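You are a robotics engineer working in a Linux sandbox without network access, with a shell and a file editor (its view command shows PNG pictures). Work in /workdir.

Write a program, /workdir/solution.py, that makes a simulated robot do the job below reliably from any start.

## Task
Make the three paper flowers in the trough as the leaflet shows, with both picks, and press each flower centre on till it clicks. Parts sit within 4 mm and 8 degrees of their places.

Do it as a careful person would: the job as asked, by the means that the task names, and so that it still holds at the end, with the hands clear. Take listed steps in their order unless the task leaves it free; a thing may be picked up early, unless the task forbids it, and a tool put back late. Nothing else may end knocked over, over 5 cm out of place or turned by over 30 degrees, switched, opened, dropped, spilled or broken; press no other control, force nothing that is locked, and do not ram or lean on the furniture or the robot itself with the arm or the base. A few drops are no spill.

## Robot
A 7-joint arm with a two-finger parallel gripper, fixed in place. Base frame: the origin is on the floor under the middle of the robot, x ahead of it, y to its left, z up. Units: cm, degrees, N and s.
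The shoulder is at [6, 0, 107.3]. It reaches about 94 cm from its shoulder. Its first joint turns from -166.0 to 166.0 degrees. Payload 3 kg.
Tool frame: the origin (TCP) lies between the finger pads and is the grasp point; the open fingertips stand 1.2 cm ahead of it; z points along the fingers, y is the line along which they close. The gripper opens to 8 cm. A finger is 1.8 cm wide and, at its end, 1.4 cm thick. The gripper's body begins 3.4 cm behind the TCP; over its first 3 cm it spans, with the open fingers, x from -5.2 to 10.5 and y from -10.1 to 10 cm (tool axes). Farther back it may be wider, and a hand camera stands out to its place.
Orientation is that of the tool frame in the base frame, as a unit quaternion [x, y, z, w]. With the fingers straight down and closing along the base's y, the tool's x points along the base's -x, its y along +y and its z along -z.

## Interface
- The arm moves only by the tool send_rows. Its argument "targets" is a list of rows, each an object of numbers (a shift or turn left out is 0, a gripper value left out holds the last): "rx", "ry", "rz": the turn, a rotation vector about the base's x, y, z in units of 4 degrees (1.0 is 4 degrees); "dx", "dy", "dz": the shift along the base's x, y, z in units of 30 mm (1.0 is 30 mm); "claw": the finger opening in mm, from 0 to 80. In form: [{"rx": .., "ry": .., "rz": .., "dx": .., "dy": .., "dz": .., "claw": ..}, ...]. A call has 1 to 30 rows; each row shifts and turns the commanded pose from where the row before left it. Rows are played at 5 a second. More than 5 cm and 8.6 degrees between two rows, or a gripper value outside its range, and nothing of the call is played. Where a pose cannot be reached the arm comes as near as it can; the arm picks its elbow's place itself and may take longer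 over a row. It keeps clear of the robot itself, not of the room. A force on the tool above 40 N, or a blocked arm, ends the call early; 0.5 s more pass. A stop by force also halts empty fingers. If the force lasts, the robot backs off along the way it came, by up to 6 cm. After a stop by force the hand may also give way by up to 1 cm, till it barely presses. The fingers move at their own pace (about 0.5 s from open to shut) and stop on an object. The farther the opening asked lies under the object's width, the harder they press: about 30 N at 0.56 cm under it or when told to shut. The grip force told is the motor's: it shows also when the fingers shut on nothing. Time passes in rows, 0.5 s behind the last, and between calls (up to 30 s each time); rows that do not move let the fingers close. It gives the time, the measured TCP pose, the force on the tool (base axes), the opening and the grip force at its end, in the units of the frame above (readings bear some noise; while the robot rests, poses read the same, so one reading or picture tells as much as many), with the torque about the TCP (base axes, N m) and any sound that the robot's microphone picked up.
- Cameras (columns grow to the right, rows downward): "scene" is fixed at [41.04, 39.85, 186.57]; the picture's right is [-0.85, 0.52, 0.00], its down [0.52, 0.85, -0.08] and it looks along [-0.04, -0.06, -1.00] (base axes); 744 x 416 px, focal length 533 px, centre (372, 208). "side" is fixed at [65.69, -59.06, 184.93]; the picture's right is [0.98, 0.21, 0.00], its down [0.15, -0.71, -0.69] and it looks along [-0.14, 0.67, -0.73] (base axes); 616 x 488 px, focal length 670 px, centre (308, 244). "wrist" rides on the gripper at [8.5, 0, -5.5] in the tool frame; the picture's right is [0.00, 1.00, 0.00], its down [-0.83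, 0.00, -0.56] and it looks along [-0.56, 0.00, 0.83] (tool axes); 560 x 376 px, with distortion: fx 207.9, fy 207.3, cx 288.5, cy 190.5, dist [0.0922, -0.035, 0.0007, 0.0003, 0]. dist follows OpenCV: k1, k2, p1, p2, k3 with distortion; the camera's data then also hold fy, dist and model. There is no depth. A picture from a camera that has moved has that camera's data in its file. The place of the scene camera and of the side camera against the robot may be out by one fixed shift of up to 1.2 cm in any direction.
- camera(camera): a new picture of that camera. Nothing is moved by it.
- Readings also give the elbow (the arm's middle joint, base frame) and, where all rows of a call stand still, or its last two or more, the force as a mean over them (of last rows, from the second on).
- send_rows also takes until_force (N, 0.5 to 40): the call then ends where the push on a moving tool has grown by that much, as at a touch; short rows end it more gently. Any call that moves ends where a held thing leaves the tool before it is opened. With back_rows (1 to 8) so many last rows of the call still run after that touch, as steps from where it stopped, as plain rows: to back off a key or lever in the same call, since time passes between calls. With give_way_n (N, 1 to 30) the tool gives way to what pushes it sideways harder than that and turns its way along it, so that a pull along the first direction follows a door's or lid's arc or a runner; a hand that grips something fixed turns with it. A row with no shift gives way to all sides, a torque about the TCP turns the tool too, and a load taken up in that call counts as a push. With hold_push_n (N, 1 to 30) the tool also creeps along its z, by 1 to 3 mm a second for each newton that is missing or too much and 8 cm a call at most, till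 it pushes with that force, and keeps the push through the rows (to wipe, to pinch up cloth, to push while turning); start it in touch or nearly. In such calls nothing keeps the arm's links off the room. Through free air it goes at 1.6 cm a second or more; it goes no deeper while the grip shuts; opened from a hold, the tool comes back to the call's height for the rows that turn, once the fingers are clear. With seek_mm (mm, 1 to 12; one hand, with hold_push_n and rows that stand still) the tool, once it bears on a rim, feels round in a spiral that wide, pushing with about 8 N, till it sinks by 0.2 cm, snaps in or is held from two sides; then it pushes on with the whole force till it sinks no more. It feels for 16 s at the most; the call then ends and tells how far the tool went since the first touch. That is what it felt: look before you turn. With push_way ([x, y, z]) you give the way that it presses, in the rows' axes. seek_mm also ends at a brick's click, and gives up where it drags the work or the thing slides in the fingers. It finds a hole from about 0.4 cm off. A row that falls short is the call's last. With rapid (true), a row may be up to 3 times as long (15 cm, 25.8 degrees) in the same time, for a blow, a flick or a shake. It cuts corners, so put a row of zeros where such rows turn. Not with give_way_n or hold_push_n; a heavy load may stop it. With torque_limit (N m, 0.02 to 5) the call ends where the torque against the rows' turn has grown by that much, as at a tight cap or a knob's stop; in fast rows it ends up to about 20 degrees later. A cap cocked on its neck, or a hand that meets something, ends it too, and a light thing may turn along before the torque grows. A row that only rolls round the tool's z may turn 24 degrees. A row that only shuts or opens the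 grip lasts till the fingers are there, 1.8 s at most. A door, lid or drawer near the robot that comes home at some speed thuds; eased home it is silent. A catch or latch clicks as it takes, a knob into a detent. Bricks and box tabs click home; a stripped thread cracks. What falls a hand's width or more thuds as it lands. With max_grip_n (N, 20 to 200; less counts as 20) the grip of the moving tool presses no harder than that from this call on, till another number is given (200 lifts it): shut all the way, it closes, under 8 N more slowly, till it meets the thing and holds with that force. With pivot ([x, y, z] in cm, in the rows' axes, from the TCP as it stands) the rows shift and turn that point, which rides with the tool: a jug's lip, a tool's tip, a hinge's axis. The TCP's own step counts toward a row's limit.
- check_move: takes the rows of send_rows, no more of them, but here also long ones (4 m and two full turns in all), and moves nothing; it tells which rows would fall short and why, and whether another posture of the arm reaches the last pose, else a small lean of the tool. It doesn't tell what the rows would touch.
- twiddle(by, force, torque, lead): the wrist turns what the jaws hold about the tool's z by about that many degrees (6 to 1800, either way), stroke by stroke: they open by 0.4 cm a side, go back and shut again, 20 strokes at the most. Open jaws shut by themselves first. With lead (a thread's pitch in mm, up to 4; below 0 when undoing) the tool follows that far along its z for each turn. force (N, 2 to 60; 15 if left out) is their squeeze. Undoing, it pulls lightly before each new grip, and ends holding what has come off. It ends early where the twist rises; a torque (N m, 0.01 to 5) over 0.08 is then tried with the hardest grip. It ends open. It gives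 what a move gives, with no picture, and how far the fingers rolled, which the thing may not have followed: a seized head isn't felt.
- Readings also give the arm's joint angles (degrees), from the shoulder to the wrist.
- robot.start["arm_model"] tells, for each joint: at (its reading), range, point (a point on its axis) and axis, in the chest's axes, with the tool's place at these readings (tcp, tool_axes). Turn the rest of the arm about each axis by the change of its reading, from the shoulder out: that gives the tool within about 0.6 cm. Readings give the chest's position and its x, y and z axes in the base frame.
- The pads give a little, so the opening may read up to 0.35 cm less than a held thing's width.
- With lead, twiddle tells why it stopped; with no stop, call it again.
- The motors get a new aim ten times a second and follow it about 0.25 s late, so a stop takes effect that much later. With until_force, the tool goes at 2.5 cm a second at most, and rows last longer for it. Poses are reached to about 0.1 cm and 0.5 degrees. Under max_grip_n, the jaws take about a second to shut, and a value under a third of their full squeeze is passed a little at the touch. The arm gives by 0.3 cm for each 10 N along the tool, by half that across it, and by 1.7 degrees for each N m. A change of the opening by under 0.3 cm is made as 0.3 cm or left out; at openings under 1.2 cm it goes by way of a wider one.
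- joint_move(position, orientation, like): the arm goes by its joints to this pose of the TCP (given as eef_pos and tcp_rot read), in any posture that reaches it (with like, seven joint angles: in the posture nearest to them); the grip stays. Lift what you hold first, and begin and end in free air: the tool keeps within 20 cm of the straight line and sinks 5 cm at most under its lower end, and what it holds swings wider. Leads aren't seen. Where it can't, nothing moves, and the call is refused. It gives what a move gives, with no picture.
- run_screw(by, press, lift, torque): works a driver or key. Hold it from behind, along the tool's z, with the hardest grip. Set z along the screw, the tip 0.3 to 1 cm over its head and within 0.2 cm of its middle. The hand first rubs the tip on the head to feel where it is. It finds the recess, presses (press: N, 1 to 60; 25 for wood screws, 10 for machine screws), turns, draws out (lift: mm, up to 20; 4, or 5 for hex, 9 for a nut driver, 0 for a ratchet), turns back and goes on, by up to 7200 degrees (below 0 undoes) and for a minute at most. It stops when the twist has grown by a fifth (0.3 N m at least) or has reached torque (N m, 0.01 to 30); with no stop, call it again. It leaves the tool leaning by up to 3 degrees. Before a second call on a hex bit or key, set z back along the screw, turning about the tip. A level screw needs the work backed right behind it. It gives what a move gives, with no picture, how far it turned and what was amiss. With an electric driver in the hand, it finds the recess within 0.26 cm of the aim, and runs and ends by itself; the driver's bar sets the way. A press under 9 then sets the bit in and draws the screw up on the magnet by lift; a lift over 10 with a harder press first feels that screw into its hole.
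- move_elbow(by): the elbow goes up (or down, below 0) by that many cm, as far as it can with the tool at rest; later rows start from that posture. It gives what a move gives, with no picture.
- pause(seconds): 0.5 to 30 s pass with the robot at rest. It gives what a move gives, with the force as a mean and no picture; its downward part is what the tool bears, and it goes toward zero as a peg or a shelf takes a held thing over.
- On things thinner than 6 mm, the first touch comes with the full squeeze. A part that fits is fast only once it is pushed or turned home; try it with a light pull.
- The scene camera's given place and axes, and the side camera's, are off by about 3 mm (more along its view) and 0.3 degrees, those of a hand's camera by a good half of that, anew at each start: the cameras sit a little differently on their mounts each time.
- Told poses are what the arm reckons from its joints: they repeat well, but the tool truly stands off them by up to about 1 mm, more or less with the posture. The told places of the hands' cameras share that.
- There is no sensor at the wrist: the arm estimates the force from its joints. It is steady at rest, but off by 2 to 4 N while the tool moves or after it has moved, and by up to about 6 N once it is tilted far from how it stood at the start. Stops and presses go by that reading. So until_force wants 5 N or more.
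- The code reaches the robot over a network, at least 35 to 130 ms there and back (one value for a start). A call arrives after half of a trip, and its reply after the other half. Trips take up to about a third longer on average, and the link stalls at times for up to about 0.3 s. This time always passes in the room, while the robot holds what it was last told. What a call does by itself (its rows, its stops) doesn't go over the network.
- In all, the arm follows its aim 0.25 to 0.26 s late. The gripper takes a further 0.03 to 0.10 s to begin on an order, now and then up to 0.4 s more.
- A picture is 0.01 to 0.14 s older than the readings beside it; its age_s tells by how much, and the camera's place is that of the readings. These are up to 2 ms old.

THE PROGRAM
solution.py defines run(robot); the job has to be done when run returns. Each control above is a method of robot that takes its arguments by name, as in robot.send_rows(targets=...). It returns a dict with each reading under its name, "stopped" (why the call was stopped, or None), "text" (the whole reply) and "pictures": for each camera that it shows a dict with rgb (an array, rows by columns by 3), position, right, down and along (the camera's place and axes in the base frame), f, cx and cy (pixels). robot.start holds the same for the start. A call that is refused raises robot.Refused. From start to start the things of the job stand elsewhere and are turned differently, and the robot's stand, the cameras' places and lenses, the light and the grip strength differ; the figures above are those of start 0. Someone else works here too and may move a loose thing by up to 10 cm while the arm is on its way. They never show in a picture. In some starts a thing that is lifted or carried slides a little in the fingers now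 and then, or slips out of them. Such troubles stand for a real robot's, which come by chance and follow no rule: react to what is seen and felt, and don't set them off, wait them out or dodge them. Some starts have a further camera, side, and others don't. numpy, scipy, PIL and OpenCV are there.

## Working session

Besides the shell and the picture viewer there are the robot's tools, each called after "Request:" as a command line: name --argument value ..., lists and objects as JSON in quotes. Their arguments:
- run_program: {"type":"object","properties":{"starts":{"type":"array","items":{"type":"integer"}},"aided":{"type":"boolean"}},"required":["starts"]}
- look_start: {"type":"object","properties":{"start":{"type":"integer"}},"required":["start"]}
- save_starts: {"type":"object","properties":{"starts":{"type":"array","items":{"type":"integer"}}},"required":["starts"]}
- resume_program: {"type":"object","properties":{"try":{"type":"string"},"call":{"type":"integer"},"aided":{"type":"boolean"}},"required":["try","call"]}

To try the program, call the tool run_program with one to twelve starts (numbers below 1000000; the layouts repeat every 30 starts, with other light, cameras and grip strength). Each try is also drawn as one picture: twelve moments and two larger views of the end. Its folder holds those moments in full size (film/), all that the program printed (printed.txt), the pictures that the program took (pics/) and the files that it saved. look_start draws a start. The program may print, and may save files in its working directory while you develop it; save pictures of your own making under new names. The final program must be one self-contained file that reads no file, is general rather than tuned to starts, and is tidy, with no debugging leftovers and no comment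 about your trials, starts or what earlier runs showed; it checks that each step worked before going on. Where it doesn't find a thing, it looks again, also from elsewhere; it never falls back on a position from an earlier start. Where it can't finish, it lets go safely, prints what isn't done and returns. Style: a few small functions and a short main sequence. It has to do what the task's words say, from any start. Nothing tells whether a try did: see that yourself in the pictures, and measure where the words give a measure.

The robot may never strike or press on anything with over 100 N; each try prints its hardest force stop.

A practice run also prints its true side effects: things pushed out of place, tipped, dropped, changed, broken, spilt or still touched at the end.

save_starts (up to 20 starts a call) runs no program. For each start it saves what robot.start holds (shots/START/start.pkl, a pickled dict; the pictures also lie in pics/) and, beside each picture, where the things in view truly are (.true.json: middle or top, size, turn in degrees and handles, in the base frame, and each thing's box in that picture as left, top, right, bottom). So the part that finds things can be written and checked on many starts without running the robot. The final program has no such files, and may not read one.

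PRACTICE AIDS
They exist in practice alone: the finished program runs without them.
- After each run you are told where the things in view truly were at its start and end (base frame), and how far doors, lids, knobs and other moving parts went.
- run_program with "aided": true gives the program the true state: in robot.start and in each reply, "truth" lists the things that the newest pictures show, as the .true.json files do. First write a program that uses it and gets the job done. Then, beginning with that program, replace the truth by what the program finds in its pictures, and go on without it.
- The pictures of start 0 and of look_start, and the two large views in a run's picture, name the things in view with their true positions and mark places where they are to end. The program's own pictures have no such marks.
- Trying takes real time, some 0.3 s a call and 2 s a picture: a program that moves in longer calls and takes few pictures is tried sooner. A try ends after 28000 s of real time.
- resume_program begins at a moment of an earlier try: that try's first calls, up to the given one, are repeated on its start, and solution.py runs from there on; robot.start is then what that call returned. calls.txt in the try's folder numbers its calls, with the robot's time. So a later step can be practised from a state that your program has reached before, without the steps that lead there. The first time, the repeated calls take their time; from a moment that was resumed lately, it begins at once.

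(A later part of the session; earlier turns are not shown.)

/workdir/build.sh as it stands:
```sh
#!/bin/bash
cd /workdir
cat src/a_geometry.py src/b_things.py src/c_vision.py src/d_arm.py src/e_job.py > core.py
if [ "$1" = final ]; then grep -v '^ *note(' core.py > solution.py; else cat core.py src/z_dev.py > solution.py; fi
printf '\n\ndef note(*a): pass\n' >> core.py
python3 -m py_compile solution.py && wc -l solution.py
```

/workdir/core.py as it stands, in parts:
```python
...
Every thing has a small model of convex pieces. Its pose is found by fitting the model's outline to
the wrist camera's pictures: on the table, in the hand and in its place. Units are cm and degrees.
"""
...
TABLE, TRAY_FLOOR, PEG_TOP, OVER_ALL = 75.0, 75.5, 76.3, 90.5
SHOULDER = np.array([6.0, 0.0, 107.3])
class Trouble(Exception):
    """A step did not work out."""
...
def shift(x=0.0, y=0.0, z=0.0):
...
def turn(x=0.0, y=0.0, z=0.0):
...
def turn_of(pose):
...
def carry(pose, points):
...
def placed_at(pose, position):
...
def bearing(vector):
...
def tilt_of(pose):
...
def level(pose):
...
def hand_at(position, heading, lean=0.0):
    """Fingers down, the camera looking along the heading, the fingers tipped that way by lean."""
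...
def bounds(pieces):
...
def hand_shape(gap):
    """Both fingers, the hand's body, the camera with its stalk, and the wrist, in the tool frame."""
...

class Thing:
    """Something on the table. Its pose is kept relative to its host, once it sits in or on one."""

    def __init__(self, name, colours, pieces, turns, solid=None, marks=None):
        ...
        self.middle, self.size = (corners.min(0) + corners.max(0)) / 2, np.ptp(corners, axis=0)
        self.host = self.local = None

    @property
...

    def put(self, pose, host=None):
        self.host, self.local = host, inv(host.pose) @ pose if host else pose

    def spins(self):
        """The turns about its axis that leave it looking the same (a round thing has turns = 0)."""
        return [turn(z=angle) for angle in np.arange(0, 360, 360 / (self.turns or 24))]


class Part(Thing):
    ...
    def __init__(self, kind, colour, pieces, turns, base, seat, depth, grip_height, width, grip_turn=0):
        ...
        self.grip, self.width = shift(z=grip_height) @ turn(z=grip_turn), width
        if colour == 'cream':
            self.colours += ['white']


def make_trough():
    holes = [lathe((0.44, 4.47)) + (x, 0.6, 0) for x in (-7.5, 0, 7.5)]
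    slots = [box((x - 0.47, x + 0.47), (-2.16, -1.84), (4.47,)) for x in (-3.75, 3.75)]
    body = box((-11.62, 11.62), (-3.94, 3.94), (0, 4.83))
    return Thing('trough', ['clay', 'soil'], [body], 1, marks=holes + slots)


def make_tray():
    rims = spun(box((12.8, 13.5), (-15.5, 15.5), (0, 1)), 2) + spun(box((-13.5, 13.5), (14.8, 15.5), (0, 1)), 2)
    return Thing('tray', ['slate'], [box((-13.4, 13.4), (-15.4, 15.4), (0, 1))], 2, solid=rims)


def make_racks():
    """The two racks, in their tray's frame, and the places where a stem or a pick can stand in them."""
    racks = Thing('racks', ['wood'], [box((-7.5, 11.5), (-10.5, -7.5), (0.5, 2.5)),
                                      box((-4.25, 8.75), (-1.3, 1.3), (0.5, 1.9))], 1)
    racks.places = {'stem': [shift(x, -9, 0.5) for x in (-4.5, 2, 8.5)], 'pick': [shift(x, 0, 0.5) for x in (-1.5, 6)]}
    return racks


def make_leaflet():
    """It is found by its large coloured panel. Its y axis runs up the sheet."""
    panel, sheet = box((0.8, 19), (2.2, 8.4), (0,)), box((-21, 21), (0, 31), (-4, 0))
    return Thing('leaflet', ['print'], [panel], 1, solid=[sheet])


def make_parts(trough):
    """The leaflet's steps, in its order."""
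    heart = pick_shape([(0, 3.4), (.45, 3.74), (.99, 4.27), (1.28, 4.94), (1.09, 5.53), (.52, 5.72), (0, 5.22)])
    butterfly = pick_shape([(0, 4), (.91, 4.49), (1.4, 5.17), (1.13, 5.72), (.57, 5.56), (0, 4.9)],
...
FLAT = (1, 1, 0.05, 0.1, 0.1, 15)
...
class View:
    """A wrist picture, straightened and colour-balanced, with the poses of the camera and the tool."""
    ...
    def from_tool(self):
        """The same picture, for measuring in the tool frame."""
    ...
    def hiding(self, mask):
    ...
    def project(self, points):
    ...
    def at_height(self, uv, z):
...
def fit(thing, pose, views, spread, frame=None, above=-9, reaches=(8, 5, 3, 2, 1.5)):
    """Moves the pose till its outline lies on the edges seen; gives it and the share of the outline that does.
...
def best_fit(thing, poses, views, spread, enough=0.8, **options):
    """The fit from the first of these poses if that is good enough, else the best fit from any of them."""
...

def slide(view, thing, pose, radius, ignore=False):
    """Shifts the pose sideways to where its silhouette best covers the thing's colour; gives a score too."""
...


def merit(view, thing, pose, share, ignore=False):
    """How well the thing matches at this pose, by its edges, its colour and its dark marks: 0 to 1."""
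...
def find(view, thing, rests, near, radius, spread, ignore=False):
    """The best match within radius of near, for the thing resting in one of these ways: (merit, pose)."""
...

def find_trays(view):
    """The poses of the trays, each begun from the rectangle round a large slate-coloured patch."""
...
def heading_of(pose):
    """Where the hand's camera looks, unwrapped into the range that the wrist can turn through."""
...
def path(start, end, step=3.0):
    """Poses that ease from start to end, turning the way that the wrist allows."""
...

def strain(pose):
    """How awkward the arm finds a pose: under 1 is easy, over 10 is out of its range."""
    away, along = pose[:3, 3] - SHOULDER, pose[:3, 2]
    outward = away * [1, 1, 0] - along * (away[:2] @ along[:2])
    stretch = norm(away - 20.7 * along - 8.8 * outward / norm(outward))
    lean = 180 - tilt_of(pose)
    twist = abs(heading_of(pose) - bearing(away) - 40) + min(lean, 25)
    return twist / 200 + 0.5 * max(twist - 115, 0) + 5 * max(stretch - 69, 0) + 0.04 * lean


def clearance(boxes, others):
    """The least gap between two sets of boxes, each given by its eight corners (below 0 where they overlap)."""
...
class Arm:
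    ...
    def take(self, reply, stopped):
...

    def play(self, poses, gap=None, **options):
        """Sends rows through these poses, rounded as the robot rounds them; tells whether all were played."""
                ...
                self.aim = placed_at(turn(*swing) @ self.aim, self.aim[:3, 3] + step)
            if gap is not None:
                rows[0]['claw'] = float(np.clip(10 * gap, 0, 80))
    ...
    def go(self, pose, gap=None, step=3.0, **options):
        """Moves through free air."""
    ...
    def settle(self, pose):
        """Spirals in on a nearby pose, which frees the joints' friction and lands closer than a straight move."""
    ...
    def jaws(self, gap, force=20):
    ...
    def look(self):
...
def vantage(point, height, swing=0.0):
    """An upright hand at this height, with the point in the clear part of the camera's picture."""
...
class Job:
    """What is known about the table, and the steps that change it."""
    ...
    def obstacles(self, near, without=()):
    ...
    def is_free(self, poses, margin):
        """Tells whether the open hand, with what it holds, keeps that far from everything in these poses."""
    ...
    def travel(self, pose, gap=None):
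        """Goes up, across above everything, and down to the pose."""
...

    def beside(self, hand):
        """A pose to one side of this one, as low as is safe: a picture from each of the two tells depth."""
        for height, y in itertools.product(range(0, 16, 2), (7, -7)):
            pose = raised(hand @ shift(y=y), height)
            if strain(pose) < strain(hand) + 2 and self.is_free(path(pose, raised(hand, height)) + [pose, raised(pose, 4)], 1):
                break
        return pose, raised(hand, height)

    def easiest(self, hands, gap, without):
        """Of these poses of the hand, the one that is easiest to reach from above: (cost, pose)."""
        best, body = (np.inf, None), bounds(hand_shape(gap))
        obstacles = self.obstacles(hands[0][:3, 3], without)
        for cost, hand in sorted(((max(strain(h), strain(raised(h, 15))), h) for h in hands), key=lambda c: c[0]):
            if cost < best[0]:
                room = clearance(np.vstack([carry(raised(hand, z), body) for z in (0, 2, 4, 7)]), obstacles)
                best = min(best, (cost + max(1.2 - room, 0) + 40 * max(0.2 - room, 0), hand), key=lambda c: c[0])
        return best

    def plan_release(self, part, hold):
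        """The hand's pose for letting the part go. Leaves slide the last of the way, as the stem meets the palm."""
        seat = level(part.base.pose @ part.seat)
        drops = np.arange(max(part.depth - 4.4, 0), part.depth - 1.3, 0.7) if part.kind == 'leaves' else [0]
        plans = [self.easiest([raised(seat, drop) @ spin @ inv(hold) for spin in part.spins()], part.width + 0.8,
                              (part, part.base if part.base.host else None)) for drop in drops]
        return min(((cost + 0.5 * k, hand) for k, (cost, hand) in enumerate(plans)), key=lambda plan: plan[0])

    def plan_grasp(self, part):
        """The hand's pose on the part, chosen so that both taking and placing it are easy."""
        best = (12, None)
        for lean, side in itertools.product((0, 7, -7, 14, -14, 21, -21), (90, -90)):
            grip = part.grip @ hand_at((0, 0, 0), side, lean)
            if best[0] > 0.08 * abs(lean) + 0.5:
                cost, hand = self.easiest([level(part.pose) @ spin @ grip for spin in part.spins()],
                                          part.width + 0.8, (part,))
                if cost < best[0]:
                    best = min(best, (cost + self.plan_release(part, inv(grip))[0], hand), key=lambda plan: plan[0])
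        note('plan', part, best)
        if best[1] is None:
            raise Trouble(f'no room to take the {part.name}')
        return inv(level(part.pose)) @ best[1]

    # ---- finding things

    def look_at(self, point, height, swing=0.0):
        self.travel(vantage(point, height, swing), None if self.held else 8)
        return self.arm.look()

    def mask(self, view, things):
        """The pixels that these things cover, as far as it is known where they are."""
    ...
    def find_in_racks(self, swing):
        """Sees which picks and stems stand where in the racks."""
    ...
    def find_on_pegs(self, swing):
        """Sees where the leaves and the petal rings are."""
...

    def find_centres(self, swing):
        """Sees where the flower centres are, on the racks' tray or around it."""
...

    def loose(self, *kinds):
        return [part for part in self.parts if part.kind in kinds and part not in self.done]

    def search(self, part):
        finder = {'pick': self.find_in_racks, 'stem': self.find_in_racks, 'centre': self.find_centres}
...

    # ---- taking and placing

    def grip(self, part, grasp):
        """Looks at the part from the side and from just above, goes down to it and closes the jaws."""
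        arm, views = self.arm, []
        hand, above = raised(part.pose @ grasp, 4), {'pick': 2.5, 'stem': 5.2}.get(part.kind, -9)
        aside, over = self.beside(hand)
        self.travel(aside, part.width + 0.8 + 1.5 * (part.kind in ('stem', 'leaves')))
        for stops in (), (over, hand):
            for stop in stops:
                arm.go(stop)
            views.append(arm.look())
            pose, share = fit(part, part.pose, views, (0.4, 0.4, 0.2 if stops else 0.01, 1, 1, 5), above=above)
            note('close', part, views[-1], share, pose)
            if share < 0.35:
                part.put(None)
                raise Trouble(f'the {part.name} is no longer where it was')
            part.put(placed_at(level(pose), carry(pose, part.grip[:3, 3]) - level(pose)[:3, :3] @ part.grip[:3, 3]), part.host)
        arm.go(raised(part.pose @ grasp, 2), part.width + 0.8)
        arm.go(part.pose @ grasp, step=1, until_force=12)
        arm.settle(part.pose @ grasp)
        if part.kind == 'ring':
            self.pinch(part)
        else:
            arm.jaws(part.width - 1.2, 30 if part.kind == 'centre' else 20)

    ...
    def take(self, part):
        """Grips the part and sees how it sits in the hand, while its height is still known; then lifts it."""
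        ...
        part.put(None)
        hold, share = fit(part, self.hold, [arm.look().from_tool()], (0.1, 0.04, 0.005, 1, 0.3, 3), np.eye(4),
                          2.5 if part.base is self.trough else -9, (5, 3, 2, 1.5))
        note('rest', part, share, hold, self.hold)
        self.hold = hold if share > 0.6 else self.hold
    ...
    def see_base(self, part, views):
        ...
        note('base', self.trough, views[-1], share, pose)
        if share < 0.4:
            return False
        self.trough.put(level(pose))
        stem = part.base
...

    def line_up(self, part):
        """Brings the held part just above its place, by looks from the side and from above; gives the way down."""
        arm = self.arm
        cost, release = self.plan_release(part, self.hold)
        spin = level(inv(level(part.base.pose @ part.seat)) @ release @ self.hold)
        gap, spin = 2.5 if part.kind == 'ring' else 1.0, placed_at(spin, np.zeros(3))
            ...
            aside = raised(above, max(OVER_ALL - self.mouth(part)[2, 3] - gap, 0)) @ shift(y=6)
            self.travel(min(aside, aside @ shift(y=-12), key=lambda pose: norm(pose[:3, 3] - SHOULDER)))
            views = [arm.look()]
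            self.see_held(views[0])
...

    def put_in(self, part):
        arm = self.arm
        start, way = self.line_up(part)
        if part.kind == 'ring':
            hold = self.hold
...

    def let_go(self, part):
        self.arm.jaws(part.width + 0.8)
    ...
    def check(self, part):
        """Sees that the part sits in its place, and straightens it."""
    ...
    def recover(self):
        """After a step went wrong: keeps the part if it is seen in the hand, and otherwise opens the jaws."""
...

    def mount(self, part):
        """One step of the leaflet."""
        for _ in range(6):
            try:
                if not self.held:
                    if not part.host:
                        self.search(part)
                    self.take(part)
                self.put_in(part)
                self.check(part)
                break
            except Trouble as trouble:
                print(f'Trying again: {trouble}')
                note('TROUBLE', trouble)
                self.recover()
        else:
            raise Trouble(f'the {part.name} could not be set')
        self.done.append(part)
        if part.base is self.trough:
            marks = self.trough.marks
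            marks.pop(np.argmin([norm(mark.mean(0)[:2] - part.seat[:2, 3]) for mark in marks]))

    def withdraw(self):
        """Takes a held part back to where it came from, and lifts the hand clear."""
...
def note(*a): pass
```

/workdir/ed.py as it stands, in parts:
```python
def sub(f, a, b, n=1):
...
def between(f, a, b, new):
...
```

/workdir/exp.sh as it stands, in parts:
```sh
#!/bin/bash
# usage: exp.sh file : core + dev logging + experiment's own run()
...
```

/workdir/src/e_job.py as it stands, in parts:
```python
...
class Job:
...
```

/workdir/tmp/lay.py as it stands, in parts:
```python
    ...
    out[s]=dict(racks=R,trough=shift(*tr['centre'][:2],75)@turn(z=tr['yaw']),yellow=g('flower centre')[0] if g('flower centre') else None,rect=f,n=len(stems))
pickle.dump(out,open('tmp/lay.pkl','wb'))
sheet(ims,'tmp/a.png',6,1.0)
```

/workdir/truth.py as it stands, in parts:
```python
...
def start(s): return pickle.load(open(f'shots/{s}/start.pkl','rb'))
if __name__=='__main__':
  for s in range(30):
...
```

View /workdir/tmp/a.png

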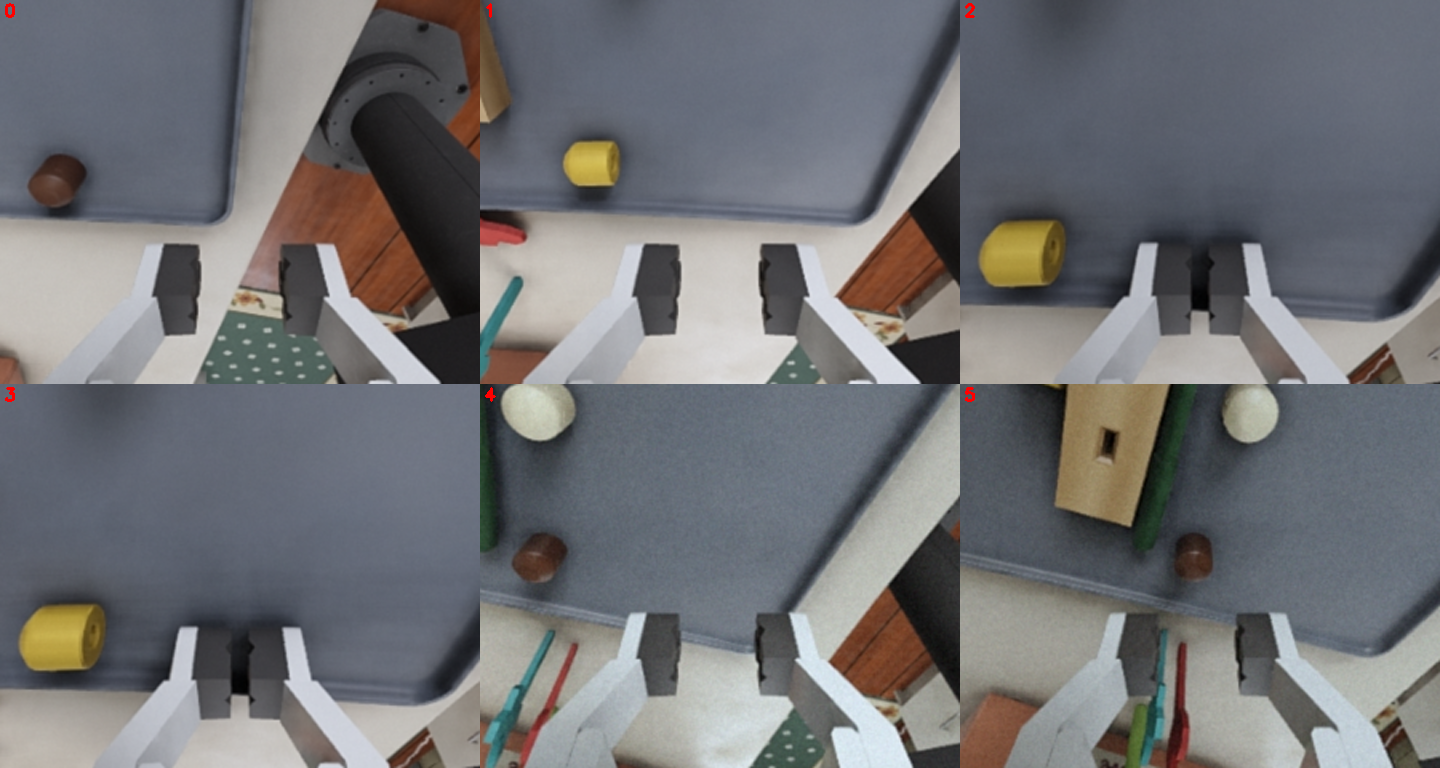

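```bash
cd /workdir && cp -r src tmp/src_028 && python3 - <<'E'
from ed import *
# ---------- things
sub('b',"""        self.host = self.local = None
""","""        self.host = self.local = self.last_place = None
""")
sub('b',"""        self.host, self.local = host, inv(host.pose) @ pose if host else pose
""","""        self.host, self.local = host, inv(host.pose) @ pose if host else pose
        if pose is not None:
            self.last_place = pose[:3, 3]
""")
sub('b',"""        if colour == 'cream':
            self.colours += ['white']
""","""        if colour == 'cream':
            self.colours += ['white']

    def rests(self):
        \"\"\"The ways it can rest on the table: a list of standing poses and, if it can topple, one of lying poses.\"\"\"
        groups = [[turn(z=angle) for angle in range(0, 360 // (self.turns or 360), 12)]]
        if self.kind in WHEN_LYING:
            groups.append([shift(z=self.size[1] / 2) @ turn(z=angle) @ turn(x=90) for angle in range(0, 360, 12)])
        return [[shift(z=TABLE + 0.25) @ rest for rest in group] for group in groups]

    def put_loose(self, pose):
        \"\"\"Takes a measured pose; if that is nearly upright, the part counts as upright about its grip.\"\"\"
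        if tilt_of(pose) < 8:
            pose = placed_at(level(pose), carry(pose, self.grip[:3, 3]) - level(pose)[:3, :3] @ self.grip[:3, 3])
        self.put(pose, self.host)

    def grasps(self):
        \"\"\"Poses of the hand on the part, in groups that hold it alike, each group with a cost.\"\"\"
        pose = self.pose
        if tilt_of(pose) > 50 and self.kind in WHEN_LYING:
            heights, below = WHEN_LYING[self.kind]
            sides = (0, 180, 90, -90) if self.kind == 'centre' else (0, 180)
            for height, side, lean in itertools.product(heights, sides, (-43, -35, 22, 12, 0)):
                hand = hand_at(carry(pose, (0, 0, height)) - (0, 0, below), bearing(pose[:3, 2]) + side, lean)
                yield 0.3 * heights.index(height), [hand @ shift(-0.92 * np.sign(lean), 0, -1.15)]
            return
        leans, offsets = (0, 7, -7, 14, -14, 21, -21), [(0, 0, 0)]
        if self.kind == 'centre':
            leans, offsets = leans + (-32, -43), [(0, y, z) for z in (0, 0.35) for y in (0, 0.35, -0.35)]
        for lean, offset, side in itertools.product(leans, offsets, (90, -90)):
            grip = self.grip @ hand_at(offset, side, lean)
            yield 2 * norm(offset), [pose @ spin @ grip for spin in self.spins()]
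""")
sub('b',"""

class Thing:""","""

# A part that lies is taken at one of these places along it, with the fingertips so far under its axis.
WHEN_LYING = {'pick': ((5.05,), 0.22), 'stem': ((5.2, 6.3, 7.4), 0.38), 'centre': ((0.7,), 0.6)}


class Thing:""")
# ---------- vision
sub('c',"""def slide(view""","""def seen_share(view, thing, pose, above=-9):
    return fit(thing, pose, [view], (0.05,) * 6, above=above, reaches=(2, 1.5))[1]


def slide(view""")
sub('c',"""def find_trays(view):""","""def locate(part, views, near, radius):
    \"\"\"The best match for a part that may stand or lie at any height, from two pictures: (merit, pose).\"\"\"
    tilt, results = 1 if part.kind == 'centre' else 10, [(0.0, None)]
    for view, rests, colours in itertools.product(views, part.rests(), {(part.colours[0],), tuple(part.colours)}):
        thing = Thing(part.name, colours, part.pieces, part.turns)
        pose = find(view, thing, rests, near, radius, FLAT)[1]
        if pose is not None:
            middle = carry(pose, part.middle)
            poses = [shift(*(view.at_height(view.project(middle), middle[2] + z) - middle)) @ pose
                     for z in np.arange(0, 5, 0.8)]
            pose, share = best_fit(part, poses, views, (1, 1, 1, tilt, tilt, 15), frame=shift(*middle))
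            if carry(pose, np.vstack(part.pieces))[:, 2].min() > TABLE - 0.6:
                results.append((np.mean([merit(other, thing, pose, share) for other in views]), pose))
    return max(results, key=lambda result: result[0])


def find_trays(view):""")
# ---------- arm
between('d',"def strain(pose):","def clearance",'''def strain(pose):
    """How awkward the arm finds a pose, by its stretch, its wrist's twist and the lean. Under 1.3 is easy."""
    away, along = pose[:3, 3] - SHOULDER, pose[:3, 2]
    outward = away * [1, 1, 0] - along * (away[:2] @ along[:2])
    stretch = norm(away - 20.7 * along - 8.8 * outward / norm(outward))
    lean = 180 - tilt_of(pose)
    twist = abs(heading_of(pose) - bearing(away) - 40) + min(lean, 25)
    return twist / 200 + 0.06 * max(twist - 110, 0) + max(stretch - 68, 0) ** 2 + 0.04 * lean


''')
between('d',"    def play(self","            if gap is not None:",'''    def rows_to(self, poses):
        """Rows through these poses, rounded as the robot rounds them, and the pose at which they end."""
        rows, aim = [], self.aim
        for pose in poses:
            step, swing = (pose - aim)[:3, 3].round(2), turn_of(pose @ inv(aim)).round(1)
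            rows.append(dict(zip(('dx', 'dy', 'dz', 'rx', 'ry', 'rz'), np.r_[step / 3, swing / 4].tolist())))
            aim = placed_at(turn(*swing) @ aim, aim[:3, 3] + step)
        return rows, aim

    def reaches(self, pose):
        """Tells whether the arm can come down to this pose from above. The robot is asked where in doubt."""
        over = raised(pose, max(OVER_ALL + 4 - pose[2, 3], 0))
        if max(strain(pose), strain(over)) < 1.3:
            return True
        poses = path(self.aim, over)
        rows = self.rows_to(poses[::len(poses) // 20 + 1] + [over, pose, raised(pose, -0.5)])[0]
        return 'would fall short' not in self.robot.check_move(targets=rows)

    def play(self, poses, gap=None, **options):
        """Sends rows through these poses; tells whether all were played."""
        for first in range(0, len(poses), 30):
            rows, self.aim = self.rows_to(poses[first:first + 30])
''')
# ---------- job
between('e',"    def beside(self","    # ---- finding things",'''    def beside(self, hand):
        """A pose to one side of this one, as low as is safe: a picture from each of the two tells depth."""
        for height, y in itertools.product(range(0, 16, 2), (7, -7, 4, -4)):
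            pose, over = raised(hand @ shift(y=y), height), raised(hand, height)
            if self.is_free(path(pose, over) + [pose, raised(pose, 4)], 1) and self.arm.reaches(pose):
                break
        return pose, over

    def easiest(self, hands, gap, without, limit=12.0, slack=0.0):
        """Of these poses of the hand, the one that is easiest to reach from above: (cost, pose)."""
        best, body = (limit, None), bounds(hand_shape(gap))
        for cost, hand in sorted(((max(strain(h), strain(raised(h, 15))), h) for h in hands), key=lambda c: c[0]):
            if cost < best[0]:
                swept = np.vstack([carry(raised(hand, z), body) for z in (slack, 2, 4, 7)])
                room = clearance(swept, self.obstacles(hand[:3, 3], without))
                cost += max(1.2 - room, 0) + 40 * max(0.2 - room, 0)
                if cost < best[0] and room > 0.05 and self.arm.reaches(hand):
                    best = cost, hand
        return best if best[1] is not None else (np.inf, None)

    def plan_release(self, part, hold):
        """The hand's pose for letting the part go. Leaves slide the last of the way, as the stem meets the palm."""
        if part.kind == 'centre' and tilt_of(hold) < 155:
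            return np.inf, None
        seat = level(part.base.pose @ part.seat)
        drops = np.arange(max(part.depth - 4.4, 0), part.depth - 1.3, 0.7) if part.kind == 'leaves' else [0]
        plans = [self.easiest([raised(seat, drop) @ spin @ inv(hold) for spin in part.spins()], part.width + 0.8,
                              (part, part.base if part.base.host else None)) for drop in drops]
        return min(((cost + 0.5 * k, hand) for k, (cost, hand) in enumerate(plans)), key=lambda plan: plan[0])

    def plan_set_down(self, part, hold):
        """The hand's pose for standing a centre on a free spot of the racks' tray, as upright as can be."""
        tilts = {lean: tilt_of(hand_at((0, 0, 0), 0, lean) @ hold) for lean in range(-43, 23)}
        lean = min(tilts, key=lambda lean: max(tilts[lean], 10) + 0.1 * abs(lean))
        corners = np.vstack([carry(hold, part.pieces[0]), hand_shape(0)[0]])
        height = 0.7 - carry(hand_at((0, 0, 0), 0, lean), corners)[:, 2].min()
        hands = [hand_at(carry(self.racks.pose, (x, y, height)), heading, lean)
                 for x in (-6, 0, 6) for y in (6, 10) for heading in range(0, 360, 45)]
        cost, hand = self.easiest(hands, part.width + 0.8, (part,))
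        return cost + 4 + 0.2 * min(max(tilts[lean] - 20, 0), 30), hand

    def plan_grasp(self, part):
        """The hand's pose on the part, in the part's frame, chosen so that both taking and placing it are easy."""
        best, slack = (25.0, None), 0.5 * (tilt_of(part.pose) > 50)
        for extra, hands in part.grasps():
            cost, hand = self.easiest(hands, part.width + 0.8, (part,), min(best[0] - extra - 0.3, 12), slack)
            if hand is not None:
                placing = self.plan_release(part, inv(hand) @ part.pose)[0]
                if placing == np.inf and part.kind == 'centre':
                    placing = self.plan_set_down(part, inv(hand) @ part.pose)[0]
                best = min(best, (extra + cost + placing, hand), key=lambda plan: plan[0])
        note('plan', part, best)
        if best[1] is None:
            raise Trouble(f'no room to take the {part.name}')
        return inv(part.pose) @ best[1]

''')
sub('e',"""        self.travel(vantage(point, height, swing), None if self.held else 8)
""","""        poses = [vantage(point, z, swing) for z in range(height, 126, 2)]
        free = (pose for pose in poses if self.is_free([pose, raised(pose, 4), raised(pose, 8)], 1))
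        self.travel(next(free, poses[-1]), None if self.held else 8)
""")
between('e',"    def find_centres(self","    def loose(self",'''    def find_astray(self, part, point, masked):
        """Looks for a part that stands or lies free near this point, from above and then from close by."""
        def views_of(place, height):
            views = [self.look_at(place, height, swing) for swing in (-35, 35)]
            return [view.hiding(self.mask(view, masked)) for view in views]

        views = views_of(point, 95)
        for other in self.loose('centre') if part.kind == 'centre' else [part]:
            score, pose = locate(other, views, point, 22)
            note('found', other, views[0], score, pose)
            if score > 0.1 or other is part:
                other.put(pose if score > 0.1 else None)
        if part.local is not None:
            middle = carry(part.pose, part.middle)
            views = views_of(middle, 83)
            rests = sum(part.rests(), []) if part.kind == 'centre' else [part.pose @ turn(x) for x in (0, 180)]
            poses = [part.pose] + [shift(*(middle - carry(rest, part.middle))) @ rest for rest in rests]
            tilt = 1 if part.kind == 'centre' else 10
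            pose, share = best_fit(part, poses, views, (0.5, 0.5, 0.5, tilt, tilt, 10), 1, frame=shift(*middle))
            note('close', part, views[-1], share, pose)
            part.put_loose(pose) if share > 0.5 else part.put(None)

''')
between('e',"    def search(self, part):","    # ---- taking and placing",'''    def search(self, part, at_home):
        """Looks for the part where the kit keeps it, and failing that all over the table."""
        part.put(None)
        for swing in (0, 35) if at_home else ():
            self.find_on_pegs(swing) if part.kind in ('leaves', 'ring') else self.find_in_racks(swing)
            if part.local is not None and part.kind != 'centre':
                return
            if part.kind == 'centre':
                break
        racks, trough, pegs = (thing.pose[:3, 3] for thing in (self.racks, self.trough, self.peg_tray))
        start = racks if part.last_place is None else part.last_place
        points = [(racks + trough) / 2, trough, (pegs + trough) / 2, pegs]
        points += list(carry(self.racks.pose, [(x, y, 0) for x in (-11, 11) for y in (-15, 9)]))
        masked = [self.leaflet] + self.done + [twin for twin in self.parts if twin.name == part.name and twin is not part]
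        for more in [self.trough, self.racks], []:
            for point in sorted([start] + points, key=lambda point: norm(point - start)):
                self.find_astray(part, point, masked + more)
                if part.local is not None:
                    return
        raise Trouble(f'the {part.name} was not found')

''')
between('e',"    def grip(self","        if part.kind == 'ring':\n            self.pinch",'''    def grip(self, part, grasp):
        """Looks at the part from the side and from just above, goes down to it and closes the jaws."""
        arm, views, lying = self.arm, [], tilt_of(part.pose) > 50
        hand, above = raised(part.pose @ grasp, 4), -9 if lying else {'pick': 2.5, 'stem': 5.2}.get(part.kind, -9)
        aside, over = self.beside(hand)
        self.travel(aside, part.width + 0.8 + 1.5 * (part.kind in ('stem', 'leaves')))
        for stops in (), (over, hand):
            for stop in stops:
                arm.go(stop)
            views.append(arm.look())
            pose, share = fit(part, part.pose, views, (0.4, 0.4, 0.2 if stops else 0.01, 1, 1, 5), above=above)
            note('close', part, views[-1], share, pose)
            if share < 0.35 or seen_share(views[-1], part, pose, above) < 0.25:
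                part.put(None)
                raise Trouble(f'the {part.name} is no longer where it was')
            part.put_loose(pose)
        hand = part.pose @ grasp
        arm.go(raised(hand, 2), part.width + 0.8)
        arm.go(raised(hand, 0.5 * lying), step=1, until_force=12)
        arm.settle(raised(hand, 0.5 * lying))
        if lying:
            arm.play(path(arm.aim, hand, 0.08), until_force=5)
''')
sub('e',"""        hold, share = fit(part, self.hold, [arm.look().from_tool()], (0.1, 0.04, 0.005, 1, 0.3, 3), np.eye(4),
                          2.5 if part.base is self.trough else -9, (5, 3, 2, 1.5))
""","""        hold, share = best_fit(part, [shift(x) @ self.hold for x in (0, 0.3, -0.3)], [arm.look().from_tool()],
                               (0.1, 0.04, 0.005, 1, 0.3, 3), 0.6, frame=np.eye(4), reaches=(5, 3, 2, 1.5),
                               above=2.5 if part.base is self.trough else -9)
""")
sub('e',"""        if share < 0.4:
            return False
        self.trough.put""","""        if share < 0.4 or seen_share(views[-1].hiding(covers[-1]), self.trough, pose) < 0.3:
            return False
        self.trough.put""")
sub('e',"""        cost, release = self.plan_release(part, self.hold)
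        spin""","""        spin""")
sub('e',"def line_up(self, part):","def line_up(self, part, release):")
sub('e',"""            self.travel(min(aside, aside @ shift(y=-12), key=lambda pose: norm(pose[:3, 3] - SHOULDER)))
""","""            aside = min(aside, aside @ shift(y=-12), key=lambda pose: norm(pose[:3, 3] - SHOULDER))
            self.travel(aside if tilt_of(aside) > 150 else vantage(self.trough.pose[:3, 3], 98))
""")
sub('e',"""    def put_in(self, part):
        arm = self.arm
        start, way = self.line_up(part)
""","""    def put_in(self, part, release, offset):
        \"\"\"Lowers the part into its place and lets go. The offset is along the camera's view, which shows it least.\"\"\"
        arm = self.arm
        start, way = self.line_up(part, release)
        start = shift(*carry(turn(z=heading_of(start)), (offset, 0, 0))) @ start
        if offset:
            arm.settle(start)
""")
sub('e',"""    def let_go(self, part):""","""    def set_down(self, part):
        \"\"\"Stands a centre on a free spot, to take it anew.\"\"\"
        hand = self.plan_set_down(part, self.hold)[1] if part.kind == 'centre' else None
        if hand is None:
            raise Trouble(f'no room to place the {part.name}')
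        self.travel(raised(hand, 2))
        self.arm.play(path(self.arm.aim, hand, 0.3), until_force=6)
        part.put(self.arm.pose @ self.hold)
        self.let_go(part)

    def let_go(self, part):""")
between('e',"    def mount(self, part):","        self.done.append(part)",'''    def mount(self, part):
        """One step of the leaflet."""
        offsets = itertools.cycle((0, 0, 0.15, -0.15, 0.3, -0.3))
        for attempt in range(9):
            try:
                if not self.held:
                    if not part.host:
                        self.search(part, attempt == 0)
                    self.take(part)
                release = self.plan_release(part, self.hold)[1]
                if release is None:
                    self.set_down(part)
                    continue
                self.put_in(part, release, next(offsets))
                self.check(part)
                break
            except Trouble as trouble:
                print(f'Trying again: {trouble}')
                note('TROUBLE', trouble)
                self.recover()
        else:
            raise Trouble(f'the {part.name} could not be set')
''')
E
./build.sh && cat > tmp/plan_t.py <<'E'
import sys; sys.path.insert(0,'.')
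from core import *
import core, pickle, time
from truth import start
np.set_printoptions(suppress=True,precision=1)
C={0:[(157,249),(214,112),(64,106)],1:[(329,154),(468,179),(348,89)],2:[(605,152),(777,190),(615,81)],3:[(833,96),(981,170),(934,46)],4:[(1158,194),(1282,258),(1126,201)],
5:[(1441,135),(1510,187),(1472,182)],6:[(68,391),(212,433),(101,332)],7:[(341,450),(464,488),(360,435)],8:[(647,356),(735,400),(648,459)],9:[(885,411),(983,410),(872,349)],10:[(1194,452),(1237,408),(1207,398)],
11:[(1416,445),(1521,332),(1419,394)],12:[(91,699),(205,717),(176,741)],13:[(325,759),(454,766),(328,646)],14:[(597,705),(772,757),(652,711)],15:[(909,774),(943,792),(961,753)],16:[(1168,623),None,(1205,728)],
17:[(1487,756),(1521,763),(1450,676)],18:[(127,1043),(198,884),(59,1009)],19:[(319,922),(461,962),(387,985)],20:[(587,943),(745,999),(662,877)],21:[(955,837),(993,1048),(858,991)],22:[(1142,967),(1243,934),(1121,911)],
23:[(1453,990),(1546,1008),(1382,997)],24:[(167,1299),(197,1220),(68,1253)],25:[(356,1224),(489,1187),(398,1244)],26:[(607,1257),None,(675,1238)],27:[(940,1296),(997,1151),(907,1301)],28:[(1133,1182),(1262,1233),(1145,1238)],29:[(1472,1259),(1510,1295),(1447,1299)]}
L=pickle.load(open('tmp/lay.pkl','rb'))
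class R:
    n=0
    def __init__(s,st): s.start=st
    def check_move(s,targets): R.n+=1; return {}
def leaflet(job,st,mid):
    p=dict(st['pictures']['scene']); p['fy']=p['f']; p['dist']=[0]*5
    v=View(p,8,np.zeros(3)); v.hidden[:]=False
    rests=[shift(z=TABLE)@turn(z=bearing(mid)-a)@turn(x=59.3) for a in range(30,151,10)]
    return find(v,job.leaflet,rests,mid,45,FLAT,job.mask(v,[job.trough,job.racks]))
def make(s):
    st=start(s); job=Job(R(st)); d=L[s]
    job.racks.put(d['racks']); job.rack_tray.put(d['racks']); job.trough.put(d['trough'])
    if 'leaflet' not in d: d['leaflet']=leaflet(job,st,d['trough'][:3,3])
    job.leaflet.put(d['leaflet'][1])
    xy=[None if c is None else np.array([(c[0]-s%6*264)/6-22,(c[1]-s//6*264)/6-28,0]) for c in C[s]]
    off=(carry(inv(d['racks']),d['yellow']['centre'])-xy[0])*[1,1,0] if d['yellow'] else 0
    for p,c in zip(job.parts[-3:],xy):
        if c is not None:
            c=c+off; c[2]=0.5*(abs(c[0])<13 and abs(c[1])<15); p.put(d['racks']@shift(*c))
    return job
if __name__=='__main__':
  core.note=lambda w,*a: out.append('%.1f%s'%(a[1][0],'' if a[1][1] is None else '/%d'%round(180-tilt_of(a[1][1])))) if w=='plan' else None
  for s in range(30):
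    job=make(s); out=[]; t=time.time(); R.n=0
    for p in job.parts:
        if p.kind=='centre' and p.local is not None:
            try: job.plan_grasp(p)
            except Trouble: out[-1]+=str(carry(inv(job.racks.pose),p.pose[:3,3])[:2])
        p.put(p.base.pose@p.seat,p.base)
    print(s,'%.2f'%L[s]['leaflet'][0],out,R.n,'%.0fs'%(time.time()-t))
  pickle.dump(L,open('tmp/lay.pkl','wb'))
E
python3 tmp/plan_t.py
```

```text
1201 solution.py
0 0.88 ['1.5/0', '25.0[ 14.8 -10.7]', '6.0/14'] 16 14s
1 0.85 ['2.4/0', '2.5/0', '5.8/21'] 18 11s
2 0.87 ['1.7/0', '3.9/14', '3.9/14'] 5 13s
3 0.83 ['25.0[-14.8 -11.9]', '2.7/0', '12.9/32'] 28 9s
4 0.87 ['1.6/0', '2.3/0', '1.8/0'] 0 12s
5 0.85 ['1.6/0', '2.1/0', '1.6/0'] 0 11s
6 0.85 ['2.9/0', '2.5/0', '6.6/21'] 14 14s
7 0.79 ['1.8/0', '2.4/0', '2.2/0'] 4 14s
8 0.75 ['2.0/0', '3.0/0', '1.5/0'] 0 14s
9 0.86 ['2.5/7', '2.5/0', '25.0[ -8.1 -13.2]'] 12 16s
10 0.78 ['1.5/0', '2.0/0', '2.0/0'] 0 10s
11 0.85 ['1.7/0', '4.2/14', '2.4/0'] 4 10s
12 0.83 ['1.8/0', '2.6/0', '1.5/0'] 0 12s
13 0.91 ['2.5/0', '2.1/0', '8.7/21'] 26 11s
14 0.78 ['1.7/0', '2.0/0', '1.8/0'] 0 10s
15 0.86 ['2.5/0', '2.3/0', '1.5/0'] 2 9s
16 0.24 ['5.7/0', '1.5/0'] 4 7s
17 0.89 ['1.7/0', '2.5/0', '2.0/0'] 2 9s
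18 0.73 ['2.5/0', '5.0/0', '2.5/0'] 10 8s
19 0.86 ['25.0[-12.4  -6.2]', '2.4/0', '1.5/0'] 0 10s
20 0.78 ['4.3/14', '2.5/0', '4.4/21'] 92 13s
21 0.75 ['25.0[  5.7 -21.1]', '2.5/0', '1.9/0'] 0 6s
22 0.29 ['1.7/0', '1.8/0', '2.4/0'] 0 11s
23 0.89 ['1.5/0', '2.3/0', '2.4/0'] 0 12s
24 0.89 ['2.9/7', '2.1/0', '3.0/7'] 43 16s
25 0.76 ['3.0/7', '2.3/0', '2.6/7'] 51 17s
26 0.78 ['1.5/0', '2.0/0'] 0 8s
27 0.87 ['1.9/0', '2.5/0', '2.2/0'] 0 10s
28 0.88 ['4.4/14', '2.5/0', '1.6/0'] 26 12s
29 0.88 ['1.5/0', '2.5/0', '1.5/0'] 4 13s
```

```bash
cd /workdir && cat > tmp/plan_u.py <<'E'
import sys; sys.path.insert(0,'.'); sys.path.insert(0,'tmp')
from plan_t import *
def stretch(pose):
    away, along = pose[:3, 3] - SHOULDER, pose[:3, 2]
    outward = away * [1, 1, 0] - along * (away[:2] @ along[:2])
    return norm(away - 20.7 * along - 8.8 * outward / norm(outward))
for s,k in ((0,1),(3,0),(9,2),(19,0),(21,0)):
    job=make(s); part=job.parts[14+k]
    for p in job.parts[:14+k]: p.put(p.base.pose@p.seat,p.base)
    P=part.pose[:3,3]; print(s,P,'dist',norm(P[:2]-SHOULDER[:2]).round(1),'radial in rack frame',round(bearing(job.racks.pose[:3,:3].T@(P-SHOULDER))),'leaflet frame',carry(inv(job.leaflet.pose),P),'trough frame',carry(inv(job.trough.pose),P),L[s]['yellow'])
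    body=bounds(hand_shape(2.4)); rows=[]
    for extra,hands in part.grasps():
        for h in hands:
            if stretch(h)<73.5:
                rows.append((clearance(np.vstack([carry(raised(h,z),body) for z in (0,2,4,7)]),job.obstacles(P,(part,))),stretch(h),strain(h),heading_of(h)-bearing(P-SHOULDER),180-tilt_of(h),extra))
    rows=np.array(rows); print(rows[np.argsort(-rows[:,0].clip(max=.2)+rows[:,2]/100)[:3]].round(2).tolist())
E
python3 tmp/plan_u.py
```

```text
0 [69.2 25.9 75. ] dist 68.3 radial in rack frame -113 leaflet frame [20.  -3.4  5.7] trough frame [-0.3 19.5  0. ] {'name': 'flower centre', 'centre': [59.8, 3.0, 76.3], 'size': [1.6, 1.6, 1.6], 'yaw': 115.0, 'tilt': 0, 'foot_top_z': [75.5, 77.1]}
[[-0.12, 57.65, 1.07, 127.75, 14.0, 0.99], [-0.12, 57.65, 1.07, 127.75, 14.0, 0.99], [-0.12, 57.65, 1.09, -52.25, 14.0, 0.99]]
3 [90.7 11.9 75. ] dist 85.5 radial in rack frame -126 leaflet frame [45.2 -4.5  7.5] trough frame [-40.9  22.3   0. ] {'name': 'flower centre', 'centre': [90.7, 11.9, 75.8], 'size': [1.6, 1.6, 1.6], 'yaw': -64.0, 'tilt': 0, 'foot_top_z': [75.0, 76.6], 'box': [233, 281, 238, 287]}
[[0.21, 72.59, 22.98, 126.0, 32.0, 0.99], [0.21, 72.59, 22.98, 126.0, 32.0, 0.99], [0.39, 72.77, 24.63, 126.0, 32.0, 0.7]]
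9 [91.8 15.2 75.5] dist 87.2 radial in rack frame -121 leaflet frame [38.9 -2.3  4.8] trough frame [  0.2 -37.9   0.5] {'name': 'flower centre', 'centre': [82.6, 10.1, 76.3], 'size': [1.6, 1.6, 1.6], 'yaw': -92.0, 'tilt': 0, 'foot_top_z': [75.5, 77.1]}
[[0.66, 71.62, 20.54, 210.93, 32.0, 0.99], [0.66, 71.62, 20.54, 210.93, 32.0, 0.99], [0.37, 71.7, 21.12, 210.93, 32.0, 0.7]]
19 [90.3  9.4 75.5] dist 84.8 radial in rack frame -121 leaflet frame [40.5 -8.8 15.8] trough frame [35.1 26.8  0.5] {'name': 'flower centre', 'centre': [90.3, 9.4, 76.3], 'size': [1.6, 1.6, 1.6], 'yaw': -115.0, 'tilt': 0, 'foot_top_z': [75.5, 77.1]}
[[0.11, 68.28, 7.93, 210.64, 43.0, 0.99], [0.11, 68.28, 7.93, 210.64, 43.0, 0.99], [0.11, 68.56, 8.15, 210.64, 43.0, 0.7]]
21 [81.9 27.8 75. ] dist 80.8 radial in rack frame -116 leaflet frame [21.9  1.3 -2.3] trough frame [-11.5  32.3   0. ] {'name': 'flower centre', 'centre': [81.9, 27.8, 75.8], 'size': [1.6, 1.6, 1.6], 'yaw': 164.0, 'tilt': 87, 'foot_top_z': [74.7, 76.9], 'box': [354, 263, 363, 270]}
[[-1.79, 67.04, 1.02, 25.88, 21.0, 0.99], [-1.79, 67.04, 1.02, 25.88, 21.0, 0.99], [-1.8, 64.31, 7.53, 205.88, 43.0, 0.99]]
```

```bash
cd /workdir && cat > tmp/e_from.py <<'E'

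def real_run(robot):
    robot.start = dict(robot.start); robot.start['pictures'] = robot.camera(camera='scene')['pictures']
    T = STATE['truth']; tr = [t for t in T if 'trough' in t['name']][0]
    job = Job(robot); arm = job.arm
    arm.go(raised(arm.aim, max(100 - arm.aim[2, 3], 0)), 8)
    real_find, Job.find_trough = Job.find_trough, lambda s: None
    job.survey(); Job.find_trough = real_find
    job.trough.put(shift(*tr['centre'][:2], 75) @ turn(z=tr['yaw'] + FLIP))
    for part in job.parts[:DONE]:
        part.put(part.base.pose @ part.seat, part.base); job.done.append(part)
        if part.base is job.trough:
            marks = job.trough.marks
            marks.pop(np.argmin([norm(mark.mean(0)[:2] - part.seat[:2, 3]) for mark in marks]))
    job.find_trough()
    try:
        for part in job.parts[DONE:UNTIL]: job.mount(part)
    except Trouble as e: print('FAILED', e)
    job.withdraw()
E
cat > from.sh <<'E'
#!/bin/bash
# usage: from.sh DONE UNTIL
cd /workdir; ./exp.sh tmp/e_from.py; echo "DONE, UNTIL, FLIP = $1, $2, 0" >> solution.py
E
chmod +x from.sh; grep -E 'trough 0' runs/027_start{3,6,8}/log.txt | awk '!s[$1]++' | cut -c1-150; grep -E 'PLAN' runs/026_start2/log.txt | tail -8 | head -4;  grep -nE 'PLAN|TROUBLE' runs/027_start6/log.txt | tail -8; grep -A6 '#110 ' runs/027_start6/log.txt | cut -c1-140; sed -i "s/min(best\[0\] - extra - 0.3, 12)/min(best[0] - extra - 0.3, 16)/" src/e_job.py; ./from.sh 15 16
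```

```text
runs/027_start3/log.txt: p3 trough 0.66 [53.78 40.25 74.98] yaw 170.9 tilt 0.1 | err [-0.02 -0.05 -0.  ] yaw -0.1 true tilt 0
runs/027_start6/log.txt: p3 trough 0.77 [45.84 34.95 75.  ] yaw -126.2 tilt 0.0 | err [-0.06 -0.05  0.01] yaw -0.2 true tilt 0
runs/027_start8/log.txt: p3 trough 0.55 [46.68 32.72 75.01] yaw -154.6 tilt 0.0 | err [0.18 0.02 0.03] yaw -0.6 true tilt 0
#420 PLAN purple ring 1.25 heading 121 lean 0
#454 PLAN yellow centre 1.56 heading 24 lean 0
#493 PLAN brown centre 12.00 None
#500 PLAN brown centre 12.00 None
95:#68 PLAN dark green stem 0.03 heading 60 lean 0
131:#96 PLAN light brown stem 0.08 heading 60 lean 0
149:TROUBLE the light brown stem is not in the hand
166:TROUBLE the light brown stem was not found
180:TROUBLE the light brown stem was not found
194:TROUBLE the light brown stem was not found
208:TROUBLE the light brown stem was not found
222:TROUBLE the light brown stem was not found
    #110 t153 n11 [54.47 30.77 98.5 ] h64 e[0. 0. 0.] F[0.0, 1.1, -1.9] gap 0.0 33.2 heard: thud stopped in row 6: the held thing left the t
    #111 t155 n7 [36.2  30.72 98.45] h69 e[-0.05 -0.01 -0.01] F[0.0, -0.3, -2.4] gap 0.0 32.2
    #112 t156 n1 [36.22 30.73 98.44] h69 e[-0.03  0.    0.  ] F[0.4, -0.7, -1.6] gap 0.0 32.8
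 p31 held light brown stem 0.00 [2.5  0.01 8.12] change [2.52 0.   0.16] [-0. 20.  0.] 
TROUBLE the light brown stem is not in the hand
 p32 held light brown stem 0.00 [2.5  0.01 7.82] change [ 2.52  0.   -0.14] [-0. 20.  0.] 
    #115 t158 n1 [36.22 30.73 98.44] h69 e[-0.03  0.    0.  ] F[0.4, -0.8, -1.7] gap 1.5 0.0
```

Request:
resume_program --try "runs/026_start2" --call 493 --aided true

```text
start 2: the program ran to its end; ended at 861 s after 139 calls; force stops 0; side effects: none; picture: runs/029_start2/film.png
truly, at the start (base frame, cm): flower trough middle [46.2, 40.2, 77.4], turned 167.0 degrees; short stem middle [73.3, 25.0, 79.9], turned -50.0 degrees; leaf pair middle [25.3, 50.4, 76.7], turned -51.0 degrees; large petal ring middle [30.4, 69.2, 76.9], turned -41.0 degrees; small petal ring middle [30.9, 56.8, 76.8], turned -41.0 degrees; long stem middle [77.5, 20.0, 81.4], turned -50.0 degrees; leaf pair middle [18.9, 56.0, 76.7], turned -36.0 degrees; large petal ring middle [24.0, 74.8, 76.9], turned -41.0 degrees; small petal ring middle [24.5, 62.4, 76.8], turned -41.0 degrees; medium stem middle [69.1, 30.0, 80.6], turned -50.0 degrees; leaf pair middle [12.5, 61.6, 76.7], turned -21.0 degrees; large petal ring middle [36.9, 63.6, 76.9], turned -41.0 degrees; small petal ring middle [18.2, 68.0, 76.8], turned -41.0 degrees; heart pick middle [68.7, 16.5, 78.3], turned -50.0 degrees; butterfly pick middle [63.9, 22.2, 78.3], turned -50.0 degrees; flower centre middle [75.1, 12.7, 76.3], turned 161.0 degrees
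truly, at the end (base frame, cm): flower trough middle [46.2, 40.2, 77.4], turned 167.0 degrees; short stem middle [53.4, 37.9, 81.5], turned -69.0 degrees; leaf pair middle [53.4, 37.9, 81.5], turned 12.0 degrees; large petal ring middle [53.4, 38.0, 83.9], turned -15.0 degrees; small petal ring middle [53.4, 37.9, 84.7], turned -16.0 degrees; long stem middle [46.1, 39.6, 83.0], turned -13.0 degrees; leaf pair middle [46.1, 39.6, 81.5], turned -173.0 degrees; large petal ring middle [46.1, 39.7, 86.9], turned -119.0 degrees; small petal ring middle [46.1, 39.6, 87.7], turned -56.0 degrees; medium stem middle [38.8, 41.3, 82.2], turned -45.0 degrees; leaf pair middle [38.8, 41.3, 81.5], turned -173.0 degrees; large petal ring middle [38.9, 41.3, 85.4], turned 26.0 degrees; small petal ring middle [38.8, 41.2, 86.2], turned -121.0 degrees; heart pick middle [50.3, 41.3, 79.9], turned -13.0 degrees; butterfly pick middle [43.0, 43.0, 79.9], turned -13.0 degrees; flower centre middle [53.4, 37.9, 85.9], turned -97.0 degrees
calls 139 pics 29 cpu 16 done 16
```

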